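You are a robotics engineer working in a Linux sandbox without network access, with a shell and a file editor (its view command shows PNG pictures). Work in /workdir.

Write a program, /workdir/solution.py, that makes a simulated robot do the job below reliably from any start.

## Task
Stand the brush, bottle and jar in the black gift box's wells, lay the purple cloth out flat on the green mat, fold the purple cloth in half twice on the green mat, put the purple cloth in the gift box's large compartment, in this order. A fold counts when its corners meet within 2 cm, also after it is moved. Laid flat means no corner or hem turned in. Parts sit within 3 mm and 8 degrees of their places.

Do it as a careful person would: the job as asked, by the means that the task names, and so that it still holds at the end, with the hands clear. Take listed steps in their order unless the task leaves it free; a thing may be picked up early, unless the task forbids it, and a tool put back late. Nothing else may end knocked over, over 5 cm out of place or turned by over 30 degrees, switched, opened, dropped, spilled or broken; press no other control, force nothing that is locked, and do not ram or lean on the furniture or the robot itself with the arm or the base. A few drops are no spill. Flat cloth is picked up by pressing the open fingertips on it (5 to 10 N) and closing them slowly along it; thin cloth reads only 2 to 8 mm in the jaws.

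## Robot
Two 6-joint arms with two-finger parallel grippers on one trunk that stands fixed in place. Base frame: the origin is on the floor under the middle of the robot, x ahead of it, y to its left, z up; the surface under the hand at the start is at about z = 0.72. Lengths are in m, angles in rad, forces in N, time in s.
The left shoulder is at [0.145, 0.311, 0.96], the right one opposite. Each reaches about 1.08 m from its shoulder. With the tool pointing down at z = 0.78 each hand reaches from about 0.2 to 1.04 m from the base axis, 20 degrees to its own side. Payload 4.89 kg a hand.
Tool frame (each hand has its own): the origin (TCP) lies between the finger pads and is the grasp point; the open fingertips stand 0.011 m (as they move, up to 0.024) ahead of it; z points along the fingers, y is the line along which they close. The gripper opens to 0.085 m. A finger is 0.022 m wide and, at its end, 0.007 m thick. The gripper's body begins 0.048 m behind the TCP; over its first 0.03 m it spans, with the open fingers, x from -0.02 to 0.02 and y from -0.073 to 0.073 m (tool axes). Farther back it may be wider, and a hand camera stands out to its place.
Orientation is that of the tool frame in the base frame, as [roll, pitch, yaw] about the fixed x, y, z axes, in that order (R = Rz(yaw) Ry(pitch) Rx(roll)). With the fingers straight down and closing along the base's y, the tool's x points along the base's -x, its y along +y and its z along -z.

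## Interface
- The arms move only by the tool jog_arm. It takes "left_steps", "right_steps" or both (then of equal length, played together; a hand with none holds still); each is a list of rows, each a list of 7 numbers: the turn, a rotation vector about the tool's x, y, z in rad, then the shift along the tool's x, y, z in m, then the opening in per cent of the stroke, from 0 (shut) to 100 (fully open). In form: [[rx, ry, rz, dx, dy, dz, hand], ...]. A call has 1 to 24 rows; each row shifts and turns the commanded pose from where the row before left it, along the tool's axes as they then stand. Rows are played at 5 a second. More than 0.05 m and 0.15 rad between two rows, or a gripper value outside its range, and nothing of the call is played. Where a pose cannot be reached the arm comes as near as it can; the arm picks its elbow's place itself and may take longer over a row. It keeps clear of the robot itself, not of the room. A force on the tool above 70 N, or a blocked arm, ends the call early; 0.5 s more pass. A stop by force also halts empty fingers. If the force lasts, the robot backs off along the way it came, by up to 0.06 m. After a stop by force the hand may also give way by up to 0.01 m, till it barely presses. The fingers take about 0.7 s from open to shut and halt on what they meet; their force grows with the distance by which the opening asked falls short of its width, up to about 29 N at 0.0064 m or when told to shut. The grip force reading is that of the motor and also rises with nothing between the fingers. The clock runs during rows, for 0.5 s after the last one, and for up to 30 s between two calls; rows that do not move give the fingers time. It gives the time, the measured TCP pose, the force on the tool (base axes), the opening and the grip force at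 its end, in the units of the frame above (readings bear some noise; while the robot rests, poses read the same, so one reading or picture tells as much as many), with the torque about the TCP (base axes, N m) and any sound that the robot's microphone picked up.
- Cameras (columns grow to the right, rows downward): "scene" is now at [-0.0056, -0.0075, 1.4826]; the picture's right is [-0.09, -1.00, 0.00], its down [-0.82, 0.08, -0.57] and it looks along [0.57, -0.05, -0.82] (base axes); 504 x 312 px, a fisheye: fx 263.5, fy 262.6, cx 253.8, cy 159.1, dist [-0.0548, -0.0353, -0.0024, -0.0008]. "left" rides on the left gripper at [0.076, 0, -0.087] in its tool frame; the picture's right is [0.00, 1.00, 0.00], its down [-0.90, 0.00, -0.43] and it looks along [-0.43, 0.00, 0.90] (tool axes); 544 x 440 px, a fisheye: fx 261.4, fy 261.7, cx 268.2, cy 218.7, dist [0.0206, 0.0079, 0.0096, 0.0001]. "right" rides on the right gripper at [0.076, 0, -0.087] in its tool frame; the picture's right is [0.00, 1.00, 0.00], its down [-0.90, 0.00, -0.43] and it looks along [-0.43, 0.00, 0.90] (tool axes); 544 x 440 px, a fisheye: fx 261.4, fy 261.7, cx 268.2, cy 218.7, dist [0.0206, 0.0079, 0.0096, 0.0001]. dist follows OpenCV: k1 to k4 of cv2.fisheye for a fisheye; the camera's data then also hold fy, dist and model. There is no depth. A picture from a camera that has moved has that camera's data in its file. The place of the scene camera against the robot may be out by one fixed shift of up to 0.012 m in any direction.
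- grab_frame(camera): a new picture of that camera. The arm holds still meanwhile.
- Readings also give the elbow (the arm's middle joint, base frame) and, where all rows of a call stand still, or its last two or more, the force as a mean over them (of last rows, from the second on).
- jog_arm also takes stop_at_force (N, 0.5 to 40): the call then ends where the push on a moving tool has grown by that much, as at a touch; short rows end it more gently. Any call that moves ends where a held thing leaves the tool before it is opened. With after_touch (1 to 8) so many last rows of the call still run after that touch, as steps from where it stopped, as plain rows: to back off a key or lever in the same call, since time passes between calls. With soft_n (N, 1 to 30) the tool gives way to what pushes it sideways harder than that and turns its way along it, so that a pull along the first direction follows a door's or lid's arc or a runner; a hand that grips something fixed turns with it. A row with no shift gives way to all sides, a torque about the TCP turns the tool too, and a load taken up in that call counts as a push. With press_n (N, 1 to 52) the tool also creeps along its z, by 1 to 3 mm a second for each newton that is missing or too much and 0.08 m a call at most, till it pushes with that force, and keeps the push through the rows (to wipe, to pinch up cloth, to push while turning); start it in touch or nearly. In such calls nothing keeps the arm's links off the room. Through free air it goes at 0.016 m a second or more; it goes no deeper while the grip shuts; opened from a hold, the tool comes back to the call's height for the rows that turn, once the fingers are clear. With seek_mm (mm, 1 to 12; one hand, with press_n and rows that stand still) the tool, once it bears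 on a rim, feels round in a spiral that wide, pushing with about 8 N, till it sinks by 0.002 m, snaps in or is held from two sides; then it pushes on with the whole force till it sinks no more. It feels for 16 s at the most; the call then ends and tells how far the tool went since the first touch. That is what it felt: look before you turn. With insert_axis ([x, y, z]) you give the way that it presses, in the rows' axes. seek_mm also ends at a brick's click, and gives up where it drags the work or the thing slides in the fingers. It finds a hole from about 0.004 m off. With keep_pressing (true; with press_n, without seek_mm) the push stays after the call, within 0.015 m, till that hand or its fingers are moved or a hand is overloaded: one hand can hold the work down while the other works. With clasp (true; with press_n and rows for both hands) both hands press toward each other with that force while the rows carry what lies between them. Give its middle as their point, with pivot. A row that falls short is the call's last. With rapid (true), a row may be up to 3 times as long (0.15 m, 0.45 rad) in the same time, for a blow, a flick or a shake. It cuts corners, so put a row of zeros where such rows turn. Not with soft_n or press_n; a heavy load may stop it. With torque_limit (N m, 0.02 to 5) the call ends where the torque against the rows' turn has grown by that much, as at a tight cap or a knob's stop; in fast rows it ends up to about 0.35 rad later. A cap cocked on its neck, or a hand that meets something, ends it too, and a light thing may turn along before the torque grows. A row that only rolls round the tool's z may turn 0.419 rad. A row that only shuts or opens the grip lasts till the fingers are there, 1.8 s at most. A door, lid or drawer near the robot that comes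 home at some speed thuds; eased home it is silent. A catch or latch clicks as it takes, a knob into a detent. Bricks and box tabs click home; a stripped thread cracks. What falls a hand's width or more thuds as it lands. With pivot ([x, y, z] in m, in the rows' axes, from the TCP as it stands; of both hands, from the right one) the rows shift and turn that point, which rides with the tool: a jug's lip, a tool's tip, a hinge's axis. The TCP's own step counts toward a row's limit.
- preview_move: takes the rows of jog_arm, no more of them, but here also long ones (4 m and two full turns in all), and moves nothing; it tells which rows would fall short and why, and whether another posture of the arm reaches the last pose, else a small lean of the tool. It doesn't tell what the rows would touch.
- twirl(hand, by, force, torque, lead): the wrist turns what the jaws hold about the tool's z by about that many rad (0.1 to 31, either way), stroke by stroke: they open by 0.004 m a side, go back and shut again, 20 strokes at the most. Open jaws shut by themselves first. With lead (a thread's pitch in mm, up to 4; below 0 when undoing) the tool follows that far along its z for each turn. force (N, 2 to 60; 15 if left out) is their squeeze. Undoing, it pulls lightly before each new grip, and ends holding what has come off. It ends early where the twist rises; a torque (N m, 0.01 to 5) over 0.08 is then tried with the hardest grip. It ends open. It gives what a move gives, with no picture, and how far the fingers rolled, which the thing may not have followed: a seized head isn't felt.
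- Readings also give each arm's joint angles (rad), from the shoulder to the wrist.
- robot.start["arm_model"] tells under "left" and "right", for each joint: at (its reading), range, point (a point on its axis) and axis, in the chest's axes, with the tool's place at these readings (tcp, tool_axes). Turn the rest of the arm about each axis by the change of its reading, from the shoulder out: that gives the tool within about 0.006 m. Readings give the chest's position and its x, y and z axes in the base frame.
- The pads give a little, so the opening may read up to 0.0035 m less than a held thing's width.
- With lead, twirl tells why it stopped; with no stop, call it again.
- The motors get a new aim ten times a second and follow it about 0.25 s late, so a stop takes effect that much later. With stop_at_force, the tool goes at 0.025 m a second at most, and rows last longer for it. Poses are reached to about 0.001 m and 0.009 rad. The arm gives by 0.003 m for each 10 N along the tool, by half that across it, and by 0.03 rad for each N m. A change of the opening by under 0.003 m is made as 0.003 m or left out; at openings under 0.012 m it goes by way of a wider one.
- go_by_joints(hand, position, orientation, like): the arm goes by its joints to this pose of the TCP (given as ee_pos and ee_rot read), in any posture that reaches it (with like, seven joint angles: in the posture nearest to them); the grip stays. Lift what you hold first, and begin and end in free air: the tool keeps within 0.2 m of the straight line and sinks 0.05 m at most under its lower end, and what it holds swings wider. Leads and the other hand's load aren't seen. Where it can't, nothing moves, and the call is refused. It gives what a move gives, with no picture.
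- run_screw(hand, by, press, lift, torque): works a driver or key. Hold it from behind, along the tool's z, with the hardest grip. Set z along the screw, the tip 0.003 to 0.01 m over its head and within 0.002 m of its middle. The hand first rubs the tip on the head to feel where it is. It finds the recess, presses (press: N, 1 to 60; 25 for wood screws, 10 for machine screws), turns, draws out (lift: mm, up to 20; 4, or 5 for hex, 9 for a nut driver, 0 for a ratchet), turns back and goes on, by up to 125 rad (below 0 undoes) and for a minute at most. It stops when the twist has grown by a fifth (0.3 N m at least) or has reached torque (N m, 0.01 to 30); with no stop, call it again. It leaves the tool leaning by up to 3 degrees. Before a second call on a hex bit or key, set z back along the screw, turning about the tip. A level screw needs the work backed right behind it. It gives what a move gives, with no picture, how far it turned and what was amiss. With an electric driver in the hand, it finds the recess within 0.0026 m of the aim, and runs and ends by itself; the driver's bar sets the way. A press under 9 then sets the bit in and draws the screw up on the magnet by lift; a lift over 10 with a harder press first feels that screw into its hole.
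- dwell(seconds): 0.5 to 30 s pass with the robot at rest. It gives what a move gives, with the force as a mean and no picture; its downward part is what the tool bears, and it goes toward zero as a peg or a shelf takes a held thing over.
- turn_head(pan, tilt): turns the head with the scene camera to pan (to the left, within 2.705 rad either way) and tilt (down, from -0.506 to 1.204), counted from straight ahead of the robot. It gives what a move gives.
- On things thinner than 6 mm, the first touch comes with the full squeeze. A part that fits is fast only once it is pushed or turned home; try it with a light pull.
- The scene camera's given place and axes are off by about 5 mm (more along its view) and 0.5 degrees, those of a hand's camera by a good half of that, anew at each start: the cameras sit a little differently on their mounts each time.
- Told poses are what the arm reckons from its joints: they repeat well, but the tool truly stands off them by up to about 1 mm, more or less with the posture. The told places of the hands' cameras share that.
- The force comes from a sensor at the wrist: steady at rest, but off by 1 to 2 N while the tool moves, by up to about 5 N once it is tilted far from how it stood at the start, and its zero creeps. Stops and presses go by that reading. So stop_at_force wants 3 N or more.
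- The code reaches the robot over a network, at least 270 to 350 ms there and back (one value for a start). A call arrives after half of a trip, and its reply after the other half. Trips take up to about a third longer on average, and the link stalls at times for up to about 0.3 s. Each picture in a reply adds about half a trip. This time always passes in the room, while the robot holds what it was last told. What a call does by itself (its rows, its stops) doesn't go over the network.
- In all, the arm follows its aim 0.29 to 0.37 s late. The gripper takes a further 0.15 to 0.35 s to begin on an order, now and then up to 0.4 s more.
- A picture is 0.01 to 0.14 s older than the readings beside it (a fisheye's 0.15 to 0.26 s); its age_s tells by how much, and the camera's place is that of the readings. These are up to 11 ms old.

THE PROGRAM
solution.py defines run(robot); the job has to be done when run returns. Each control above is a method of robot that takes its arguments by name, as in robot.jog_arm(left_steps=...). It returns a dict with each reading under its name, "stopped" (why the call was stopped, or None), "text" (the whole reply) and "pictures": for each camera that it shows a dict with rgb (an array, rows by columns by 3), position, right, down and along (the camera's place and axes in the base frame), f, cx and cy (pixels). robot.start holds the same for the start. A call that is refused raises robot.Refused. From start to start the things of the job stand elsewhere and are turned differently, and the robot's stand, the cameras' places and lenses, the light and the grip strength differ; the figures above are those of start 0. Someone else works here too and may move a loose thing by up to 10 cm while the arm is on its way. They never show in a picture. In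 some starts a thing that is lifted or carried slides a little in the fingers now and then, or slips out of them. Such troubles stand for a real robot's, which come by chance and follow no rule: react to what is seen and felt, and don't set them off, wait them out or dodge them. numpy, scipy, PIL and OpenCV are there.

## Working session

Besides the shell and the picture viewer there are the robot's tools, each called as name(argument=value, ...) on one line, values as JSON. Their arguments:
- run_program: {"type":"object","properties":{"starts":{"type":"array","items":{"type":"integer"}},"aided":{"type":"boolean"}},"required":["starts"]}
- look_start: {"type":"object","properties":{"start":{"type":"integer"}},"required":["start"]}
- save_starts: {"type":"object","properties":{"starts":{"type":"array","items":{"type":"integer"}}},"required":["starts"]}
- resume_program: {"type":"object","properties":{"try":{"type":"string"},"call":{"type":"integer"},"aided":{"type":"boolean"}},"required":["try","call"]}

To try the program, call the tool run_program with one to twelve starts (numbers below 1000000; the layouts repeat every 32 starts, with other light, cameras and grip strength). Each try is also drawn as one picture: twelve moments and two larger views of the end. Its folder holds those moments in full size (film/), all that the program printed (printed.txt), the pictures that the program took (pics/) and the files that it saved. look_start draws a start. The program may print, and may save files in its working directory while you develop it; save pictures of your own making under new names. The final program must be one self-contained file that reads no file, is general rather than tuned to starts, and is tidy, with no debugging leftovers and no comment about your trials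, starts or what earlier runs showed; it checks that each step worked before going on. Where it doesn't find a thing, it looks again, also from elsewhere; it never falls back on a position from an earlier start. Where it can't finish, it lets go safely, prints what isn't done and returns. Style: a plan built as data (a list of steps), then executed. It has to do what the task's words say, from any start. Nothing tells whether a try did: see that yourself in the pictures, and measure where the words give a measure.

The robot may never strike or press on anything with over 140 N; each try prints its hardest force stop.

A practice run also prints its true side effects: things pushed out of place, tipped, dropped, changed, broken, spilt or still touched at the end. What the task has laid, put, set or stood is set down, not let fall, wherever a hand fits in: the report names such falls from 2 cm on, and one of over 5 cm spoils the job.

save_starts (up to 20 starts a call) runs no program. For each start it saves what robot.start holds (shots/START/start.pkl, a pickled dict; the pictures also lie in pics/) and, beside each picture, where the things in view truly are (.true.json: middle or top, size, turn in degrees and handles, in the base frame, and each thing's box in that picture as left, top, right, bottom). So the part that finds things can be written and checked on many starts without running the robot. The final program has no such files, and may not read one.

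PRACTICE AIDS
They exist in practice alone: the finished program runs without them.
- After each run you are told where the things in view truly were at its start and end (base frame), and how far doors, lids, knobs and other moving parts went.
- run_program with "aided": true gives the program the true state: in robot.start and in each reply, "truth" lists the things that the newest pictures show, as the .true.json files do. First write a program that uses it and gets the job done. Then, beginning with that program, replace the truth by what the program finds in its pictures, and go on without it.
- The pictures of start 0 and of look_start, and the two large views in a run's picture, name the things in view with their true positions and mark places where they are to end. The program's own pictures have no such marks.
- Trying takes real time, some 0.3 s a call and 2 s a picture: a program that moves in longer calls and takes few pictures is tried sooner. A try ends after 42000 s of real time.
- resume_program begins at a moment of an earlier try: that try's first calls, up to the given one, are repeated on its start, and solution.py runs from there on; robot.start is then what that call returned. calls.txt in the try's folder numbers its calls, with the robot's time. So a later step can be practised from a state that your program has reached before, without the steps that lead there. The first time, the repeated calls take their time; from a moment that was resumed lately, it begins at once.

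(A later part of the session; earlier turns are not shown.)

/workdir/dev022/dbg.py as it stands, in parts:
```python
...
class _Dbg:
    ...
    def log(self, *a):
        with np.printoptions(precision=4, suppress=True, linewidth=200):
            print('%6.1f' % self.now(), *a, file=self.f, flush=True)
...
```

View /workdir/v/a.png

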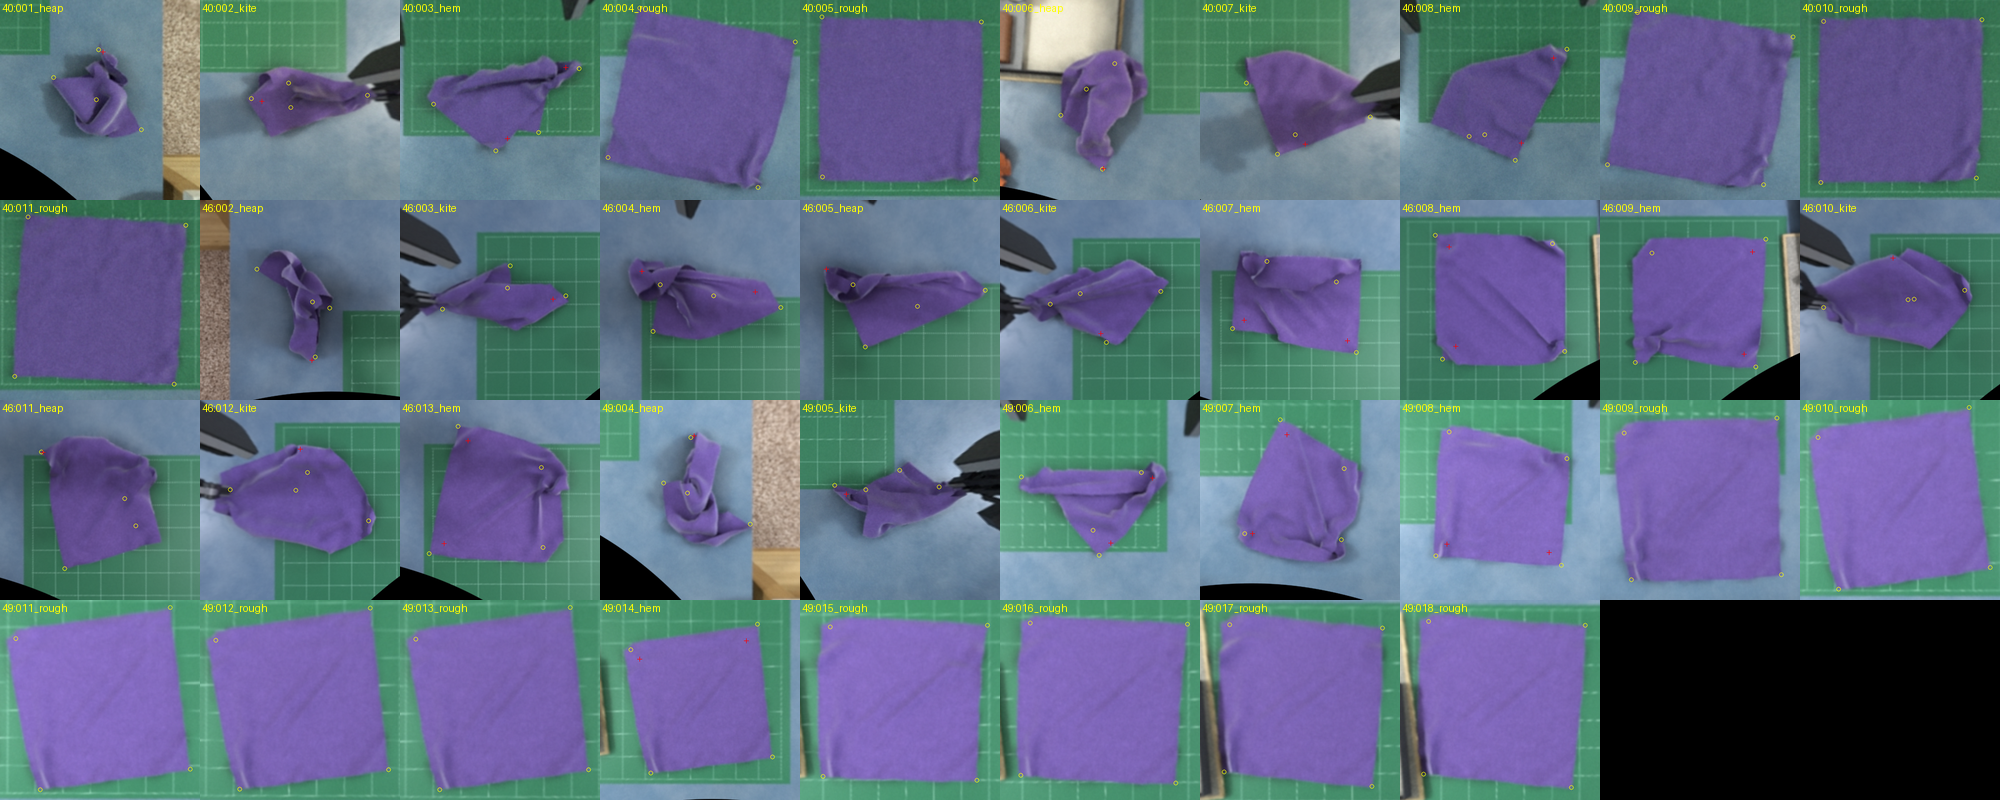

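```bash
cd /workdir && grep -n -A16 "rough v" runs/022_start40/log.txt | sed -n 1,40p | cut -c1-230; echo; sed -n '/STEP lay/,$p' runs/022_start83/log.txt | grep -v "press\|nip \|unpinch\|taut" | cut -c1-200 | sed -n 12,60p
```

```text
68: 495.4 rough v 59 open 0.94 top 19 sides [270 287 275 276] dg [387 396] [[-443, -105, 1], [-181, -172, 6], [-120, 108, 6], [-389, 165, 18]]
69- 495.4      seen 0.97 [278 299 282 279] gaps [ 6 11  4  5] [ 6 11  4  5] flaw 19.9
70- 495.4      slide [0.2591 0.0409] 0.18 0.0 0.0007999999999982454
71: 524.2 rough v 62 open 0.97 top 21 sides [284 287 289 276] dg [403 400] [[-176, -100, 1], [108, -111, 6], [117, 176, 2], [-171, 175, 21]]
72- 524.2      seen 1.0 [282 292 292 284] gaps [5 5 5 5] [5 5 5 5] flaw 10.2
73- 524.2      iron 2 3 0.39
74- 543.0      unpinch [('left', array([ 0.1,  0.3, -0.3]), np.float64(0.0017)), ('right', array([0.3, 0.9, 4.2]), np.float64(0.0024))]
75- 559.1 heap v 64 open 0.35 top 68 sides [ 85 166 150 180] dg [ 81 234] [[-152, 348, 10], [-96, 285, 19], [-210, 404, 1], [-328, 312, 10]]
76- 559.1      seen 0.36 [229 163 174 152] gaps [-19  21  33  18] [ 2 34 34 18] flaw 197.9
77- 582.7      press (7, 0.085, 0.0) [('right', [0.6, 1.5, 6.6], [-0.05, -0.07, 0.02], 0.0018, 0.0032)]
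78- 584.4      nip [('right', [-0.65, 0.01, -0.0], 0.0032, 9.8)]
79- 601.5 kite v 65 open 0.48 top 37 sides [157 172 220 170] dg [ 58 283] [[-301, -98, 4], [-187, 10, 1], [-344, -59, 6], [-262, -263, 3]]
80- 601.5      seen 0.44 [186 183 196 227] gaps [  6 -11  39   9] [ 6  0 56  9] flaw 178.6
81- 601.5      kite length 0.293
82- 621.6      press (7, 0.085, 0.0) [('left', [-0.8, 0.4, 7.1], [-0.23, 0.09, -0.03], 0.005, 0.0076)]
83- 623.9      nip [('left', [-0.6, 0.2, -0.13], 0.0029, 22.0)]
84- 631.3      span 0.15 0.168
85- 631.3      taut left opening 0.0029 [[-58, -21, -129], [7, 8, -161]]
86- 631.3      taut right opening 0.0032 [[-4, -9, -13], [-55, 147, -129]]
87- 648.0      unpinch [('left', array([ 0.3, -2.3,  5.3]), np.float64(0.0024)), ('right', array([-0.7,  2. ,  2.8]), np.float64(0.0019))]
--
97: 710.7 rough v 69 open 0.95 top 15 sides [284 279 283 271] dg [406 384] [[-169, -179, 1], [-125, 101, 14], [-399, 155, 8], [-435, -126, 4]]
98- 710.7      seen 0.99 [290 290 284 283] gaps [12 10  6  1] [12 10  6  1] flaw 15.8
99- 710.7      slide [0.2554 0.0514] 0.16 0.0 0.0007999999999982459
100: 738.4 rough v 72 open 0.98 top 15 sides [285 290 280 285] dg [412 394] [[115, -109, 1], [112, 176, 15], [-178, 181, 8], [-170, -99, 4]]
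101- 738.4      seen 1.0 [285 288 291 291] gaps [ 1 10  6  4] [ 1 10  6  4] flaw 10.3
102- 738.4      iron 2 1 0.39
103- 757.4      unpinch [('right', array([-0.4,  0.1,  0.9]), np.float64(0.003)), ('left', array([0.5, 0.2, 3.8]), np.float64(0.0026))]
104: 768.0 rough v 73 open 0.98 top 14 sides [285 288 287 287] dg [411 400] [[91, -129, 1], [106, 155, 14], [-181, 179, 7], [-195, -108, 6]]
105- 768.0      seen 1.0 [288 286 284 293] gaps [6 4 4 1] [6 4 4 1] flaw 6.1
106- 768.0 STEP fold the purple cloth in half 0 real 4406
107- 770.7 flat v 74 open 0.98 top 14 sides [285 288 287 287] dg [411 400] [[91, -129, 1], [106, 155, 14], [-181, 179, 7], [-195, -108, 6]]
108- 770.7      seen 1.0 [287 287 284 292] gaps [5 4 4 1] [5 4 4 1] flaw 5.2
109- 770.7      take fold 0.046 (7, 0.026, 0.0045) 0.34
110- 790.2      press (7, 0.026, 0.0045) [('left', [-0.8, 1.3, 6.9], [-0.03, 0.05, 0.01], 0.0019, 0.0196), ('right', [-1.4, 0.4, 6.8], [-0.09, -0.12, 0.01], 0.0018, 0.0196)]
111- 808.1      shut [('left', [0.0, 0.1, -1.0], 0.0021, 0.0029), ('right', [-0.5, 0.1, 0.6], 0.0027, 0.0025)]
112- 809.7      nip [('left', [-0.06, 0.0, -0.0], 0.0029, 3.1), ('right', [-0.07, 0.0, 0.0], 0.0025, 22.1)]
113- 809.7      pinched v 79 [0.0029, 0.0025] [[-130, -146, -17], [125, -141, -3], [128, 150, -11], [-126, 144, -12]]
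114- 809.7      reaches [128. 130. 131. 131.]
115- 809.7      laying 0.66 lead [0.0659 0.9978] tip 0.68 at [ 0.744 -0.212]

left_moment: [0.1, 0.05, 0.05]
left_opening: 0.0027
left_grasp_force: 8.0
left_joint ang
 486.2      best hem 1.6 idle 0 (0.73, array([-1.,  0.]), np.float64(0.26))
 486.2 hem v 65 open 0.55 top 32 sides [246 295 198 129] dg [325 231] [[-60, -172, 1], [-292, -90, 1], [-117, 148, 1], [-66, -43, 1]]
 486.2      seen 0.56 [284 166 240 262] gaps [ 12  39  60 -27] [12 39 60 -2] flaw 261.3
 523.2      span 0.211 0.23
 549.5 rough v 67 open 0.97 top 9 sides [281 288 288 288] dg [408 402] [[-107, -199, 2], [-385, -241, 1], [-436, 42, 1], [-151, 86, 4]]
 549.5      seen 1.0 [292 282 288 288] gaps [8 3 3 5] [8 3 3 5] flaw 9.9
 549.5      slide [0.2159 0.0755] -0.15 0.00319999999999301 0.6271999999987847
 583.8 rough v 71 open 0.97 top 8 sides [286 288 290 284] dg [408 404] [[93, -140, 1], [-186, -204, 1], [-253, 76, 1], [31, 137, 3]]
 583.8      seen 0.99 [290 285 281 289] gaps [7 3 1 3] [7 3 2 3] flaw 7.3
 583.8      slide [0.0264 0.0303] -0.21 0.179999999999634 0.42806599630360437
 611.9 rough v 74 open 0.98 top 7 sides [287 289 288 288] dg [408 407] [[94, -148, 2], [-193, -159, 1], [-205, 130, 1], [83, 140, 3]]
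 611.9      seen 1.0 [292 287 286 286] gaps [8 4 2 3] [8 4 2 3] flaw 7.6
 611.9      iron 2 0 0.3
 641.0 rough v 75 open 0.99 top 7 sides [290 294 294 287] dg [415 410] [[93, -147, 3], [-197, -159, 1], [-211, 135, 1], [83, 140, 3]]
 641.0      seen 1.01 [294 289 285 288] gaps [3 3 1 3] [3 3 2 3] flaw 3.5
 641.0      slide [0.003  0.0066] -0.02 0.2311999999995322 0.6172217078073412
 667.2 rough v 78 open 0.98 top 7 sides [289 293 295 288] dg [414 410] [[92, -147, 2], [-197, -153, 1], [-206, 140, 1], [89, 141, 3]]
 667.2      seen 1.01 [293 287 287 287] gaps [3 2 1 5] [3 2 2 5] flaw 4.7
 667.2      best hem -0.45 idle 0 (-0.02, array([-1.,  0.]), np.float64(0.19))
 667.2 hem v 78 open 0.98 top 7 sides [289 293 295 288] dg [414 410] [[92, -147, 2], [-197, -153, 1], [-206, 140, 1], [89, 141, 3]]
 667.2      seen 1.01 [293 287 287 287] gaps [3 2 1 5] [3 2 2 5] flaw 4.7
 706.6      span 0.192 0.221
 732.6 rough v 80 open 0.97 top 19 sides [279 288 285 291] dg [412 396] [[-143, -228, 2], [-422, -225, 1], [-435, 63, 1], [-150, 63, 3]]
 732.6      seen 1.01 [293 289 292 289] gaps [ 7 15  4  4] [ 7 15  4  4] flaw 14.6
 732.6      slide [0.2369 0.0842] -0.02 0.012799999999972472 1.0148774199532373
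 762.4 rough v 83 open 0.98 top 13 sides [288 291 292 285] dg [413 403] [[94, -142, 1], [-190, -187, 1], [-242, 99, 1], [47, 139, 4]]
 762.4      seen 1.01 [293 287 283 292] gaps [ 5 10  1  3] [ 5 10  2  3] flaw 10.5
 762.4      slide [0.0202 0.0238] -0.16 0.2311999999995322 0.5684277789166088
 790.4 rough v 86 open 0.98 top 14 sides [283 292 291 289] dg [412 405] [[93, -146, 1], [-190, -152, 1], [-203, 140, 1], [88, 143, 4]]
 790.4      seen 1.01 [293 285 288 291] gaps [ 5 10  1  5] [ 5 10  2  5] flaw 10.1
 790.4      iron 2 1 0.3
 818.5 rough v 87 open 0.98 top 9 sides [290 294 293 287] dg [415 408] [[90, -144, 2], [-200, -150, 3], [-209, 144, 1], [84, 143, 4]]
 818.5      seen 1.02 [295 286 286 291] gaps [3 4 1 5] [3 4 1 5] flaw 4.7
 818.5      slide [0.0047 0.002 ] -0.02 1.2683327881862136 0.9771034070918115
 847.1 rough v 90 open 1.0 top 8 sides [292 294 294 289] dg [416 411] [[93, -146, 2], [-199, -149, 4], [-204, 145, 1], [90, 143, 4]]
 847.1      seen 1.02 [296 289 286 292] gaps [5 4 1 3] [5 4 2 3] flaw 4.6
 847.1 STEP fold the purple cloth in half 0 real 3932
 849.6 flat v 91 open 1.0 top 8 sides [292 294 294 289] dg [416 411] [[93, -146, 2], [-199, -149, 4], [-204, 145, 1], [90, 143, 4]]
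 849.6      seen 1.02 [295 289 286 291] gaps [3 4 1 4] [3 4 2 4] flaw 3.8
 849.6      take fold 0.046 (7, 0.026, 0.0045) 0.9
 858.5 SHORT {'left': (array([ 0.606, -0.248,  0.991,  0.006,  0.48 ,  0.002]), array([ 0.607, -0.367,  0.814,  0.007,  0.48 ,  0.003])), 'right': (array([ 0.866, -0.485,  0.859,  0.002, -0.002,  0.00
left_ee_pos: [0.6056, -0.2485, 0.9909]
left_ee_rot: [-3.14, 0.48, -3.135]
left_force: [-0.3, -1.2, -1.0]
left_moment: [0.08, -0.05, 0.05]
```

```bash
cd /workdir && for s in 38 41 43 83 53 37; do echo "== $s"; sed -n '/flat v/,/FOLDED1/p' runs/022_start$s/log.txt | grep "flat v\|seen\|pinched\|hanging\|carried\|FOLDED\|folded1" | head -8 | cut -c1-190; done; FLOW=1 python dev/grid.py 022 250 "flat|folded1" 37,38,40,41,43,44,47,53,83
```

```text
== 38
 583.2 flat v 67 open 0.99 top 9 sides [288 291 292 293] dg [418 405] [[-134, 94, 3], [154, 90, 1], [162, -201, 3], [-130, -199, 2]]
 583.2      seen 1.0 [286 280 290 296] gaps [6 4 0 5] [6 4 0 5] flaw 9.7
 617.5      pinched v 72 [0.0024, 0.0024] [[-128, 145, -16], [-125, -142, -18], [127, -156, -18], [131, 137, -17]]
 624.1      hanging v 73 [0.0024, 0.0024] [[13, -137, -136], [19, 141, -114], [23, 151, -127], [1, -137, -134]]
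 628.8      carried v 74 [0.0024, 0.0024] [[-135, -133, -6], [-101, 154, -6], [-130, 157, -6], [-135, -138, -2]]
 648.1 folded1 v 76 open 0.51 top 19 sides [292  33 294   6] dg [289 297] [[-96, -142, 1], [193, -98, 1], [193, -131, 2], [-101, -142, 5]]
 648.1      seen 0.51 [292 142 290 147] gaps [4 2 2 3] [4 2 2 3] flaw 147.3
 648.1 FOLDED1 [(6, [0, 5, -4]), (33, [33, 0, -1])]
== 41
 581.6 flat v 71 open 0.97 top 14 sides [286 295 292 287] dg [419 401] [[-121, -167, 1], [-118, 119, 5], [177, 128, 2], [166, -164, 14]]
 581.6      seen 1.0 [282 289 292 285] gaps [0 1 1 4] [0 1 1 4] flaw 4.2
 615.6      pinched v 76 [0.0024, 0.0024] [[129, 152, -18], [-131, 143, -14], [-130, -154, -16], [128, -136, -5]]
 623.0      hanging v 77 [0.0024, 0.0024] [[-13, -154, -125], [4, -145, -132], [5, 151, -136], [-14, 132, -131]]
 628.4      carried v 78 [0.0024, 0.0024] [[-127, -153, -3], [-133, -145, -5], [-133, 153, -5], [-128, 133, 13]]
 644.6 folded1 v 80 open 0.51 top 19 sides [ 10 298  27 286] dg [306 279] [[-116, -185, 3], [-108, -190, 1], [190, -187, 1], [170, -183, 19]]
 644.6      seen 0.51 [284 144 303 141] gaps [ 0 -2  4  4] [ 4 -2  4  4] flaw 154.3
 644.6 FOLDED1 [(10, [5, -8, 2]), (27, [4, -20, 18])]
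== 43
 644.9 flat v 66 open 0.96 top 13 sides [280 289 291 284] dg [404 405] [[99, 185, 5], [-181, 189, 13], [-188, -100, 9], [103, -99, 4]]
 644.9      seen 1.0 [292 283 282 291] gaps [4 4 1 6] [4 4 1 6] flaw 6.8
 678.4      pinched v 71 [0.0023, 0.0023] [[129, -147, -12], [126, 140, -3], [-129, 142, -7], [-127, -150, -11]]
 685.4      hanging v 72 [0.0023, 0.0023] [[5, -144, -134], [15, 138, -122], [-8, 148, -121], [-4, -143, -133]]
 691.3      carried v 73 [0.0023, 0.0023] [[-131, -149, -5], [-118, 131, -5], [-131, 145, 5], [-132, -147, 0]]
 717.8 folded1 v 75 open 0.5 top 12 sides [281  22 292   5] dg [294 279] [[111, -24, 1], [-169, -4, 1], [-183, -17, 11], [109, -25, 6]]
 717.8      seen 0.51 [289 144 292 144] gaps [2 2 1 3] [2 2 1 3] flaw 145.3
 717.8 FOLDED1 [(5, [1, -2, -5]), (22, [13, -14, -10])]
== 83
 849.6 flat v 91 open 1.0 top 8 sides [292 294 294 289] dg [416 411] [[93, -146, 2], [-199, -149, 4], [-204, 145, 1], [90, 143, 4]]
 849.6      seen 1.02 [295 289 286 291] gaps [3 4 1 4] [3 4 2 4] flaw 3.8
 870.0 flat v 92 open 1.0 top 8 sides [292 294 294 289] dg [416 411] [[93, -146, 2], [-199, -149, 4], [-204, 145, 1], [90, 143, 4]]
 870.0      seen 1.02 [295 289 287 291] gaps [4 4 1 4] [4 4 1 4] flaw 4.2
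 897.2      pinched v 97 [0.0024, 0.0024] [[-127, -146, -14], [-129, 146, -14], [114, 157, -16], [131, -137, -14]]
 905.5      hanging v 98 [0.0024, 0.0024] [[-1, -140, -136], [-13, 149, -122], [26, 155, -116], [9, -135, -138]]
 910.3      carried v 99 [0.0024, 0.0024] [[-128, -147, -6], [-133, 145, -5], [-119, 158, -7], [-132, -137, -7]]
 937.5 folded1 v 101 open 0.51 top 15 sides [292  19 297  10] dg [306 283] [[113, -14, 2], [-179, -24, 3], [-193, -12, 1], [104, -18, 1]]
== 53
 578.5 flat v 72 open 0.95 top 24 sides [285 291 285 283] dg [413 395] [[173, -138, 8], [-112, -139, 4], [-121, 152, 2], [163, 144, 24]]
 578.5      seen 1.0 [284 285 285 293] gaps [ 5  1 -2  3] [ 5  1 -1  3] flaw 5.1
 605.9      pinched v 77 [0.002, 0.002] [[130, -150, -11], [130, 145, -14], [-128, 151, -15], [-122, -133, 6]]
 612.1      hanging v 78 [0.002, 0.002] [[-27, 147, -127], [-1, -140, -134], [10, -148, -132], [30, 134, -125]]
 616.7      carried v 79 [0.002, 0.002] [[-132, 150, 1], [-134, -144, 0], [-131, -151, -6], [-132, 141, -6]]
 635.4 folded1 v 81 open 0.5 top 12 sides [295   9 293  10] dg [301 287] [[182, -60, 7], [-113, -50, 7], [-119, -46, 1], [174, -59, 1]]
 635.4      seen 0.51 [143 288 143 298] gaps [ 5 -2  2  1] [ 5 -2  4  1] flaw 148.0
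 635.4 FOLDED1 [(10, [-1, 8, 6]), (9, [-4, 6, 6])]
== 37
 596.9 flat v 75 open 0.98 top 7 sides [296 291 281 295] dg [412 411] [[-182, 182, 1], [-175, -114, 1], [116, -102, 1], [113, 179, 7]]
 596.9      seen 1.01 [293 285 284 291] gaps [ 3  5  3 -3] [ 3  5  3 -1] flaw 6.2
 632.1      pinched v 80 [0.002, 0.002] [[132, 148, -15], [-130, 142, -15], [-124, -149, -15], [130, -148, -10]]
 638.4      hanging v 81 [0.002, 0.002] [[8, 147, -134], [5, 138, -120], [1, -144, -131], [9, -146, -133]]
 643.1      carried v 82 [0.002, 0.002] [[-134, 147, -5], [-133, 143, -3], [-127, -148, -3], [-130, -149, -5]]
 666.0 folded1 v 84 open 0.51 top 10 sides [  5 291   4 296] dg [295 292] [[-182, 4, 1], [-178, 5, 3], [113, 14, 3], [114, 11, 1]]
 666.0      seen 0.51 [144 291 146 292] gaps [1 2 5 1] [1 2 5 1] flaw 148.9
 666.0 FOLDED1 [(5, [-1, 4, -2]), (4, [-3, -1, -2])]
(2000, 750)
```

View /workdir/v/a.png

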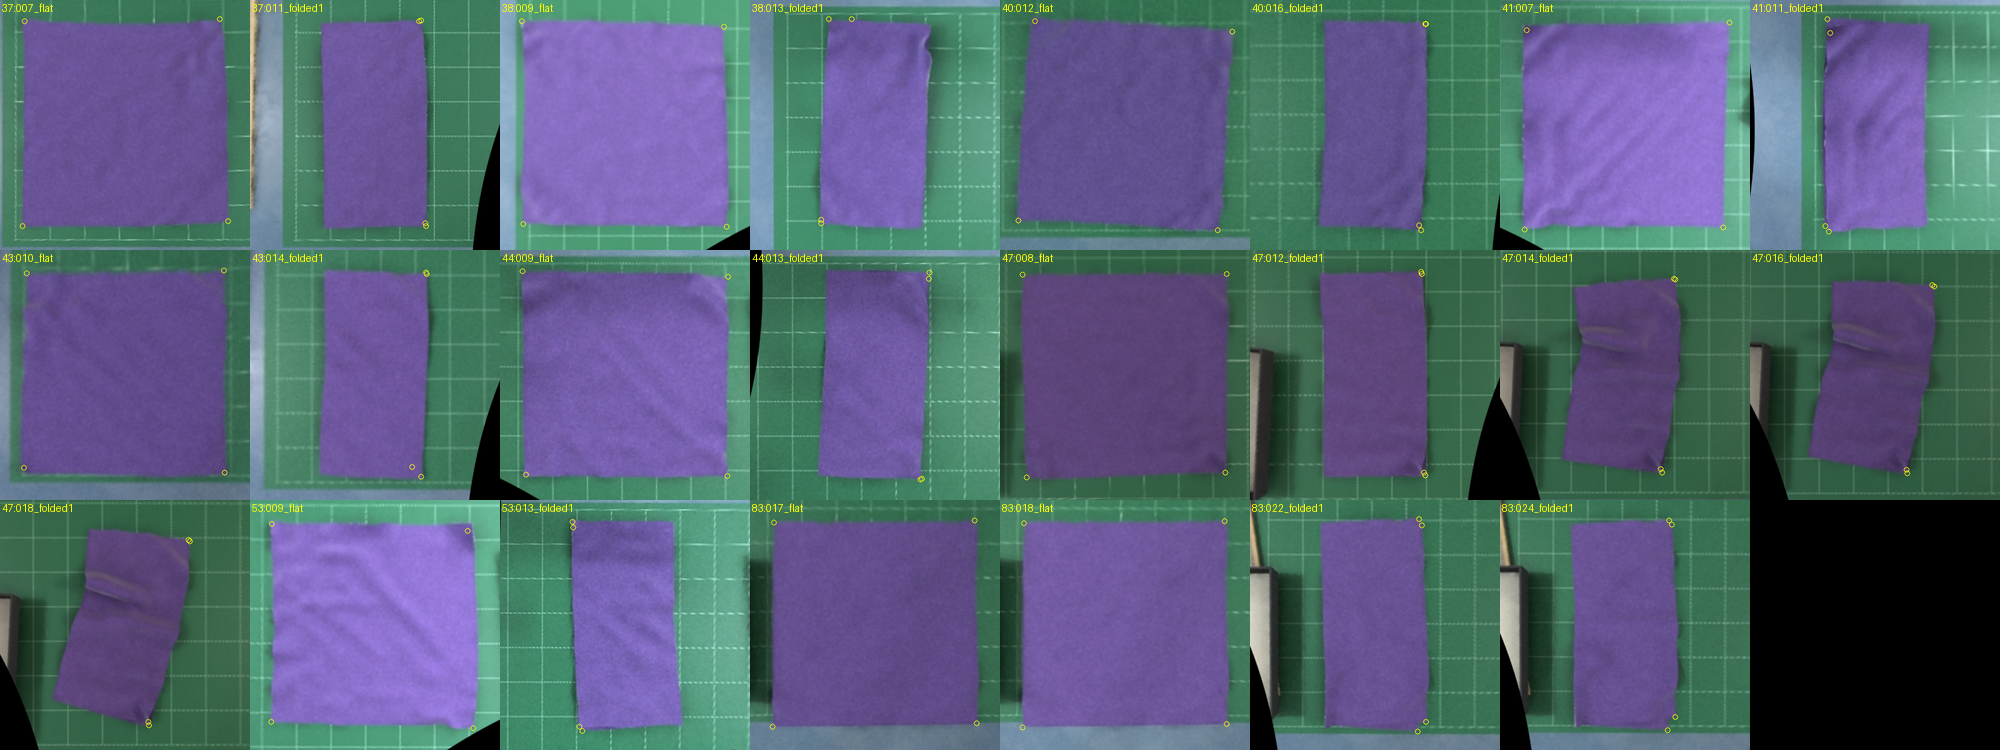

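```bash
cd /workdir && for s in 47 41 83 43 44 53; do echo "== $s"; sed -n '/FOLDED1/,/CYCLE\|STEP lay/p' runs/022_start$s/log.txt | grep "take fold\| press\| shut\|pinched\|hanging\|carried\|FOLDED2\|stowing\|box 0\|laying" | head -$([ $s = 47 ] && echo 8 || echo 22) | sed 's/np.float64//g' | cut -c1-210; done
```

```text
== 47
 680.9      take fold 0.05 (10, 0.026, 0.0078) 0.68
 699.8      press (10, 0.026, 0.0078) [('right', [-2.3, 0.2, 10.5], [-0.13, 0.03, -0.04], 0.0021, 0.0228), ('left', [-0.1, 0.0, 10.5], [0.14, -0.01, 0.02], 0.005, 0.0215)]
 717.9      shut [('right', [1.4, 1.4, 4.4], 0.0071, 0.005), ('left', [-0.6, -1.0, 3.2], 0.0074, 0.0033)]
 719.5      pinched v 84 [0.0033, 0.004] [[124, 58, -10], [-115, 69, -15], [-118, 68, -20], [128, 60, -20]]
 743.1      take fold 0.05 (10, 0.026, 0.0078) 0.68
 763.7      press (10, 0.026, 0.0078) [('right', [-0.9, 0.5, 9.1], [-0.07, 0.09, -0.01], 0.0019, 0.0228), ('left', [-1.6, 0.8, 10.5], [0.11, -0.02, 0.02], 0.0048, 0.0224)]
 777.0      shut [('right', [0.3, 0.6, 0.5], 0.0052, 0.005), ('left', [-0.4, 0.0, 1.2], 0.0069, 0.0033)]
 778.5      pinched v 91 [0.0033, 0.005] [[109, 57, -10], [-113, 85, -17], [-112, 87, -20], [114, 58, -20]]
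== 41
 644.6      take fold 0.05 (10, 0.026, 0.0078) 0.65
 662.7      press (10, 0.026, 0.0078) [('left', [1.6, 0.2, 9.4], [0.06, -0.09, -0.02], 0.0039, 0.0232), ('right', [-1.8, -0.6, 10.0], [-0.06, 0.06, -0.01], 0.0036, 0.0237)]
 676.3      shut [('left', [0.5, -0.1, 0.4], 0.0081, 0.0096), ('right', [1.1, -0.1, 2.9], 0.008, 0.0045)]
 677.8      pinched v 85 [0.0096, 0.0035] [[-133, 71, -19], [-128, 77, -21], [131, 69, -21], [104, 67, -3]]
 677.8      laying 0.56 lead [-1.      0.0006] tip 0.35 at [0.548 0.006]
 687.6      hanging v 86 [0.0096, 0.0035] [[17, -69, -135], [9, -68, -142], [3, -74, -141], [-17, -70, -112]]
 692.5      carried v 87 [0.0096, 0.0035] [[-125, -73, -2], [-140, -62, -5], [-140, -70, -4], [-110, -70, 14]]
 710.9 FOLDED2 36 [[4, -4, 6], [-11, 6, 3], [-11, -1, 4], [18, -1, 23]]
 740.9 box 0.88 [ 0.3 -0.1 -0. ] 0.3 tilt 0.0
 750.5      press (0, 0.0, 0.002) [('right', [0.8, 0.9, 1.0], [-0.13, 0.0, -0.08], 0.0089, 0.04)]
 754.2      shut [('right', [-1.3, 1.1, 3.1], 0.006, 0.0019)]
 755.8      pinched3 v 96 [0.0019] [[-126, -67, -14], [-141, -54, -18], [-141, -61, -16], [-106, -63, 0]]
 755.8      stowing 0.42 tip [ 0.35  -0.366  0.     0.069  0.012 -0.35 ]
 764.0      hanging3 v 97 [0.0019] [[-10, -64, -149], [66, 58, -224], [-63, 1, -231], [-33, -53, -114]]
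 769.4      carried3 v 98 [0.0019] [[-140, -64, 13], [-106, 53, -7], [-168, -36, -19], [-114, -67, 4]]
 782.9 FOLDED2 123 [[-8, -36, 33], [26, 81, 13], [-36, -7, 1], [18, -38, 24]]
== 83
 937.5      take fold 0.05 (10, 0.026, 0.0078) 0.89
 960.9      press (10, 0.026, 0.0078) [('right', [-1.6, 0.1, 11.0], [-0.08, -0.04, 0.0], 0.0021, 0.0219), ('left', [0.1, 0.4, 10.7], [-0.09, -0.11, 0.09], 0.0071, 0.0219)]
 974.1      shut [('right', [-0.5, 0.1, 1.0], 0.0055, 0.0105), ('left', [-0.3, 0.8, 0.7], 0.0079, 0.0049)]
 975.6      pinched v 106 [0.0043, 0.0105] [[-134, 65, -17], [116, 69, -17], [135, 56, -20], [-128, 69, -20]]
 998.0      take fold 0.05 (10, 0.026, 0.0078) 0.85
1019.2      press (10, 0.026, 0.0078) [('right', [-1.5, 0.0, 9.8], [0.02, 0.03, 0.01], 0.0022, 0.0219), ('left', [-0.1, 1.1, 10.4], [-0.11, 0.09, 0.06], 0.0065, 0.0219)]
1032.4      shut [('right', [-0.2, 0.5, 0.6], 0.0059, 0.0105), ('left', [-0.3, -0.1, 1.3], 0.0075, 0.0041)]
1033.9      pinched v 113 [0.0041, 0.0105] [[-130, 52, -19], [115, 67, -16], [133, 59, -20], [-126, 57, -20]]
1033.9      laying 1.45 lead [-0.9999  0.011 ] tip 0.35 at [ 0.69 -0.28]
1048.2      hanging v 114 [0.0035, 0.0105] [[-10, 34, -131], [-5, 71, -118], [14, 31, -154], [-6, 11, -143]]
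1053.1      carried v 115 [0.0041, 0.0105] [[-137, 45, -5], [-112, 81, -9], [-158, 31, -9], [-147, 11, -7]]
1071.4 FOLDED2 78 [[2, 3, 6], [26, 39, 1], [-20, -11, 1], [-8, -31, 3]]
1096.4 box 0.9 [-0.4 -0.8 -0. ] 0.1 tilt 0.0
1108.1      press (0, 0.0, 0.002) [('right', [-0.9, -1.0, 0.5], [0.17, -0.11, 0.06], 0.0188, 0.0405)]
1111.8      shut [('right', [-1.0, -0.7, 3.8], 0.0157, 0.0019)]
1113.4      pinched3 v 124 [0.0019] [[-106, 62, -24], [-73, 90, -28], [-127, 49, -28], [-120, 27, -26]]
1113.4      stowing 0.38 tip [ 0.35  -0.154  1.     0.069  0.012 -0.349]
1119.3      hanging3 v 125 [0.0019] [[-10, 48, -123], [-4, 52, -151], [53, 111, -202], [22, -18, -199]]
1124.7      carried3 v 126 [0.0027] [[-116, 67, 18], [-142, 56, 11], [-89, 96, 0], [-164, -60, 26]]
1138.6 FOLDED2 176 [[11, 27, 37], [-14, 17, 31], [39, 56, 20], [-37, -100, 46]]
== 43
 717.8      take fold 0.05 (10, 0.026, 0.0078) 0.64
 737.9      press (10, 0.026, 0.0078) [('right', [-0.5, 0.1, 9.8], [-0.05, 0.01, 0.0], 0.0017, 0.0246), ('left', [-0.7, -0.6, 10.4], [0.17, -0.02, 0.02], 0.0036, 0.0242)]
 746.9      shut [('right', [-0.7, 0.2, 1.3], 0.0056, 0.0051), ('left', [-0.2, -0.5, -0.5], 0.0042, 0.0043)]
 748.5      pinched v 80 [0.0043, 0.0047] [[-133, 64, -18], [102, 76, -18], [114, 90, -7], [-130, 64, -14]]
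 748.5      laying 1.21 lead [-0.9989  0.0472] tip 0.6 at [ 0.718 -0.188]
 761.7      hanging v 81 [0.0043, 0.0047] [[-8, 69, -137], [-14, 75, -105], [3, 95, -106], [-11, 63, -133]]
 767.5      carried v 82 [0.0043, 0.0039] [[-137, 75, -7], [-108, 83, 6], [-105, 98, -7], [-133, 72, 1]]
 786.8 FOLDED2 39 [[-16, -7, 1], [13, 1, 14], [16, 16, 1], [-13, -10, 8]]
 812.1 box 0.96 [-0.7  0.8 -0. ] -0.6 tilt 0.0
 825.8      press (0, 0.0, 0.002) [('right', [1.5, 0.5, 1.0], [-0.09, 0.08, -0.02], 0.0138, 0.0402)]
 829.6      shut [('right', [0.5, 0.9, 1.3], 0.0053, 0.0062)]
 831.2      pinched3 v 91 [0.0062] [[-137, 63, -17], [-106, 71, -6], [-106, 87, -19], [-131, 60, -9]]
 831.2      stowing 1.53 tip [ 0.45  -0.317  3.     0.069  0.009 -0.451]
 840.0      hanging3 v 92 [0.0043] [[-24, 8, -151], [-17, 18, -133], [6, 21, -146], [-28, 9, -141]]
 845.9      carried3 v 93 [0.0043] [[-138, 62, 9], [-124, 60, 4], [-125, 72, -7], [-132, 58, 9]]
 866.5 FOLDED2 22 [[-9, -1, 28], [6, -3, 24], [4, 9, 13], [-2, -4, 29]]
 889.3 box 0.93 [-0.4 -0.5 -0. ] -0.4 tilt 0.0
== 44
 648.9      take fold 0.05 (10, 0.026, 0.0078) 0.65
 667.4      press (10, 0.026, 0.0078) [('right', [-1.0, -1.1, 10.0], [-0.06, 0.23, 0.0], 0.004, 0.0237), ('left', [-0.1, 0.7, 7.6], [-0.06, 0.08, 0.01], 0.0033, 0.0239)]
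 681.7      shut [('right', [0.3, -0.3, 0.5], 0.0082, 0.0036), ('left', [-0.3, 0.2, 0.0], 0.0076, 0.0036)]
 683.3      pinched v 81 [0.0036, 0.0036] [[-123, 85, -21], [131, 76, -21], [129, 76, -19], [-98, 89, -20]]
 683.3      laying 0.71 lead [-1.      0.0089] tip 0.6 at [0.528 0.004]
 692.8      hanging v 82 [0.0036, 0.0036] [[-5, 78, -138], [-1, 72, -139], [15, 82, -127], [-12, 84, -117]]
 697.7      carried v 83 [0.0036, 0.0036] [[-138, 78, -3], [-138, 73, -4], [-121, 84, -8], [-114, 86, -3]]
 717.2 FOLDED2 26 [[-10, -2, 6], [-10, -7, 5], [7, 4, 1], [14, 5, 6]]
 767.4      press (0, 0.0, 0.002) [('right', [1.2, 0.0, 2.2], [-0.02, 0.17, 0.0], 0.0147, 0.0405)]
 771.2      shut [('right', [0.4, 0.3, 2.5], 0.0065, 0.0048)]
 772.8      pinched3 v 92 [0.0043] [[-141, 70, -15], [-141, 65, -16], [-124, 75, -19], [-119, 78, -14]]
 772.8      stowing 0.29 tip [ 0.45  -6.069  3.     0.069  0.006 -0.451]
 780.5      hanging3 v 93 [0.0032] [[-14, 67, -144], [-5, 62, -146], [11, 74, -138], [-25, 61, -135]]
 786.2      carried3 v 94 [0.0032] [[-140, 71, -1], [-141, 67, -2], [-129, 76, -6], [-130, 69, 1]]
 800.6 FOLDED2 15 [[-6, 0, 19], [-6, -4, 17], [5, 5, 13], [7, -2, 20]]
== 53
 635.4      take fold 0.05 (10, 0.026, 0.0078) 0.64
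 653.6      press (10, 0.026, 0.0078) [('left', [-0.7, -0.7, 9.6], [-0.09, -0.03, 0.02], 0.0038, 0.0237), ('right', [-2.2, 0.9, 11.3], [0.03, 0.09, -0.01], 0.0038, 0.0237)]
 667.1      shut [('left', [0.4, 0.5, 2.7], 0.0077, 0.0036), ('right', [-1.3, 0.2, 3.5], 0.0086, 0.0041)]
 668.6      pinched v 86 [0.0036, 0.0036] [[126, 64, -6], [-111, 74, -15], [-124, 67, -21], [125, 65, -21]]
 668.6      laying 0.57 lead [-0.999  -0.0442] tip 0.0 at [0.524 0.006]
 677.0      hanging v 87 [0.0032, 0.0036] [[-36, -57, -122], [8, -66, -124], [5, -61, -139], [4, -63, -135]]
 681.8      carried v 88 [0.0036, 0.0041] [[-128, -66, 14], [-113, -72, -9], [-130, -62, -9], [-132, -66, -7]]
 700.2 FOLDED2 29 [[-4, 1, 23], [13, -5, 1], [-3, 4, 1], [-5, 1, 3]]
 728.9 box 0.99 [ 0.5 -1.2 -0. ] -0.3 tilt 0.0
 745.4      press (0, 0.0, 0.002) [('right', [-0.8, -0.6, 2.6], [0.07, -0.12, 0.02], 0.0042, 0.0405)]
 749.1      shut [('right', [-0.2, -0.9, 0.2], 0.0057, 0.0041)]
 750.6      pinched3 v 97 [0.0036] [[-113, -65, 6], [-109, -73, -19], [-127, -64, -19], [-128, -67, -17]]
 750.6      stowing 0.72 tip [ 0.    -6.159  3.     0.069  0.029  0.002]
 757.9      hanging3 v 98 [0.0036] [[-30, -45, -124], [27, -63, -132], [10, -64, -136], [6, -49, -138]]
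 763.1      carried3 v 99 [0.0036] [[-120, -55, 19], [-121, -74, -7], [-131, -73, -5], [-136, -57, -4]]
 776.7 FOLDED2 32 [[7, 10, 39], [6, -9, 13], [-4, -8, 15], [-9, 8, 15]]
 798.7 box 0.99 [ 0.4 -0.8 -0. ] -0.2 tilt 0.0
```

```bash
cd /workdir && FLOW=1 python dev/grid.py 022 250 "pinched|folded2|hanging3|carried3" 47,41,83,43
```

```text
(2000, 1000)
```

View /workdir/v/a.png

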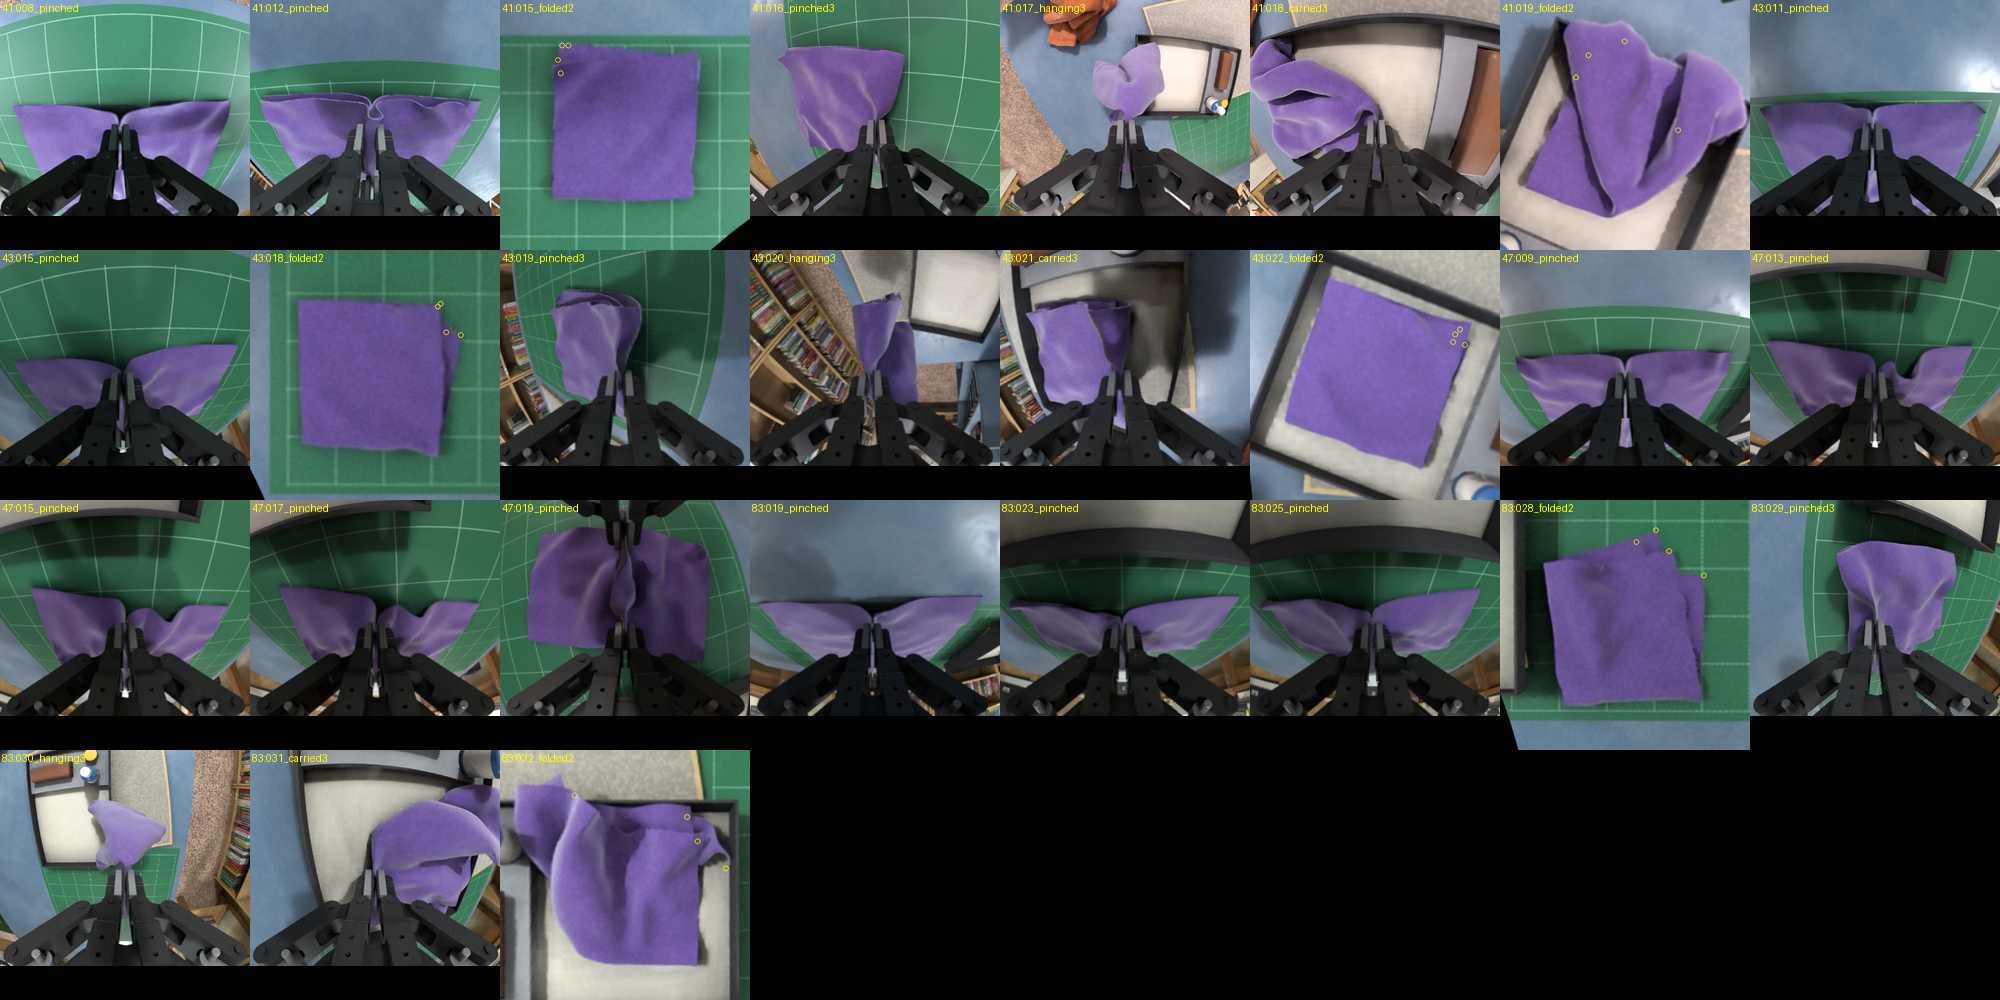

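```bash
cd /workdir && cat > t/fs.py <<'EOF'
import sys,re,glob,ast
import numpy as np
for run in sys.argv[1:]:
  for d in sorted(glob.glob(f'/workdir/runs/{run}_start*'),key=lambda r:int(r.split('start')[1])):
    L=open(d+'/log.txt').read().splitlines(); out=[]; n=0
    for i,l in enumerate(L):
        r=l[7:].strip() if len(l)>7 else ''
        k=re.match(r'(heap|kite|hem|rough|flat) v (\d+) open ([\d.]+).*dg \[ *(\d+) +(\d+)\] (.*)',r)
        if k:
            c=np.array(ast.literal_eval(k[6]))
            if k[1] in('rough','flat'): out.append(('' if k[1]=='rough' else 'FLAT')+'[%s d%d]'%(' '.join(map(str,c[:,2])),int(k[4])-int(k[5])))
            else: out.append(k[1][0].upper() if k[1]!='heap' else 'P')
        elif r.startswith('iron'): out.append('i')
        elif r.startswith('slide'): out.append('s')
        elif r.startswith('FOLDED1'): out.append('F1:'+'/'.join(re.findall(r'\((\d+),',r))); break
    s=' '.join(out); s=re.sub(r'\[[^\]]*\] FLAT','FLAT',s)
    print(run,d.split('start')[1],s)
EOF
python t/fs.py 020 021 022 | cut -c1-250
```

```text
020 33 P K P K P K H H [8 3 4 2 d7] i [4 10 4 3 d4] i FLAT[4 9 3 3 d4] F1:4/6
020 34 
020 35 P K H H [3 1 1 1 d46] i [3 3 1 1 d33] i [3 5 1 1 d28] i [3 4 1 1 d22] s FLAT[3 4 1 1 d23] F1:7/20
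020 36 P K P K H [1 1 1 2 d7] i FLAT[1 1 2 2 d3] F1:4/8
020 39 P K H [8 1 6 4 d11] i FLAT[8 1 4 4 d10] F1:11/6
020 42 P K H [2 10 3 2 d22] s [1 10 3 2 d17] i FLAT[1 10 3 2 d12] F1:8/4
020 45 P K H H [1 1 13 2 d6] s [1 1 14 2 d7] i [1 2 12 3 d3] s FLAT[1 3 12 3 d3] F1:6/15
020 48 P K P K P K H P K P K H H
020 50 P K P K H [1 1 14 6 d20] i FLAT[1 2 15 6 d10] F1:6/16
020 51 
020 57 P K H P K P K H H [13 4 1 9 d1] s [13 3 1 9 d2] i [13 3 1 9 d1] i FLAT[14 4 1 8 d-1] F1:11/7
020 63 P K H H [1 1 1 5 d3] s [1 1 1 5 d5] i [1 1 1 5 d5] i FLAT[1 1 1 5 d10] F1:5/11
021 34 P K H H [2 5 11 2 d-9] i FLAT[6 6 11 2 d1] F1:9/9
021 64 P K H H H H [1 11 1 4 d25] s [1 11 1 4 d24] i [1 11 1 3 d28] s [1 11 1 5 d28] i [1 11 1 3 d27] s [1 11 1 5 d25] H H [1 18 1 4 d1] s
021 69 P K H [2 1 6 3 d-9] s [6 1 4 4 d-3] i FLAT[4 1 3 4 d-2] F1:7/1
021 70 P K H H [1 1 3 1 d3] i [1 1 3 2 d7] i FLAT[1 1 2 2 d2] F1:3/4
021 72 P K P K H H [1 8 3 1 d9] i FLAT[1 8 3 1 d2] F1:3/11
021 73 P K H P K H H [1 1 10 1 d35] i [1 1 10 1 d28] i [1 1 10 1 d27] i [1 1 10 1 d27] i [1 1 10 1 d27] i [1 1 10 1 d25] H H
021 75 P K H H P K H [8 3 4 1 d12] s [8 4 3 1 d5] s [8 4 3 1 d9] i [8 4 2 1 d2] s FLAT[8 4 3 1 d4] F1:11/4
021 76 P K H P K H H [32 9 8 2 d-5] i FLAT[8 9 8 2 d8] F1:10/13
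021 78 P K H [11 2 8 2 d7] i [4 2 14 3 d3] i FLAT[6 2 8 3 d-3] F1:9/12
021 79 P K H H [5 6 1 3 d-9] i FLATFLAT[3 6 1 3 d3] [3 6 1 3 d3] i [2 6 1 3 d6] i FLATFLAT[2 6 1 5 d2] F1:14/25
021 81 P K H H [4 1 3 1 d25] i [4 7 3 1 d-4] i FLAT[4 7 3 2 d1] F1:7/5
021 84 P K H [3 1 1 6 d21] s [3 1 1 5 d15] i [3 2 1 5 d10] s FLAT[3 2 1 5 d9] F1:8/5
022 32 P K P K H P K P K H H [5 6 1 1 d42] s
022 37 P K [1 1 1 3 d17] s [1 1 1 7 d5] i [1 1 1 7 d2] i FLAT[1 1 1 7 d1] F1:5/4
022 38 P K H [3 1 3 2 d9] i [3 1 4 2 d12] i [3 1 4 2 d13] i FLAT[3 1 3 2 d13] F1:6/33
022 40 P K H [1 6 6 18 d-9] s [1 6 2 21 d3] i P K H [1 14 8 4 d22] s [1 15 8 4 d18] i FLAT[1 14 7 6 d11] F1:1/11
022 41 P K H H [1 6 2 13 d24] s FLAT[1 5 2 14 d18] F1:10/27
022 43 P K H H [6 11 13 4 d-2] i [6 13 9 5 d-1] i [5 13 9 4 d-2] i FLAT[5 13 9 4 d-1] F1:5/22
022 44 P K H H [1 9 1 1 d19] s [1 9 1 1 d23] i [1 9 1 1 d12] i FLAT[1 9 1 1 d10] F1:10/2
022 46 P K H P K H H H K P K H
022 47 P K H H [4 3 1 3 d-13] i [4 3 1 3 d-11] i FLAT[4 4 1 3 d-3] F1:10/7
022 49 P K H H H [1 3 6 1 d11] s [1 4 2 1 d15] i [1 4 3 1 d11] i [1 3 3 1 d13] i [1 3 2 1 d13] H [1 4 4 1 d20] i [1 3 5 1 d16] i [1 5 7 1 d-3] i [1 4 6 1 d2] i
022 53 P K H [16 3 2 30 d44] i [8 3 2 24 d24] i [8 4 3 24 d18] s FLAT[8 4 2 24 d18] F1:10/9
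022 83 P K H [2 1 1 4 d6] s [1 1 1 3 d4] s [2 1 1 3 d1] i [3 1 1 3 d5] s [2 1 1 3 d4] H [2 1 1 3 d16] s [1 1 1 4 d10] s [1 1 1 4 d7] i [2 3 1 4 d7] s FLATFLAT[2 4 1 4 d5] F1:10/19
```

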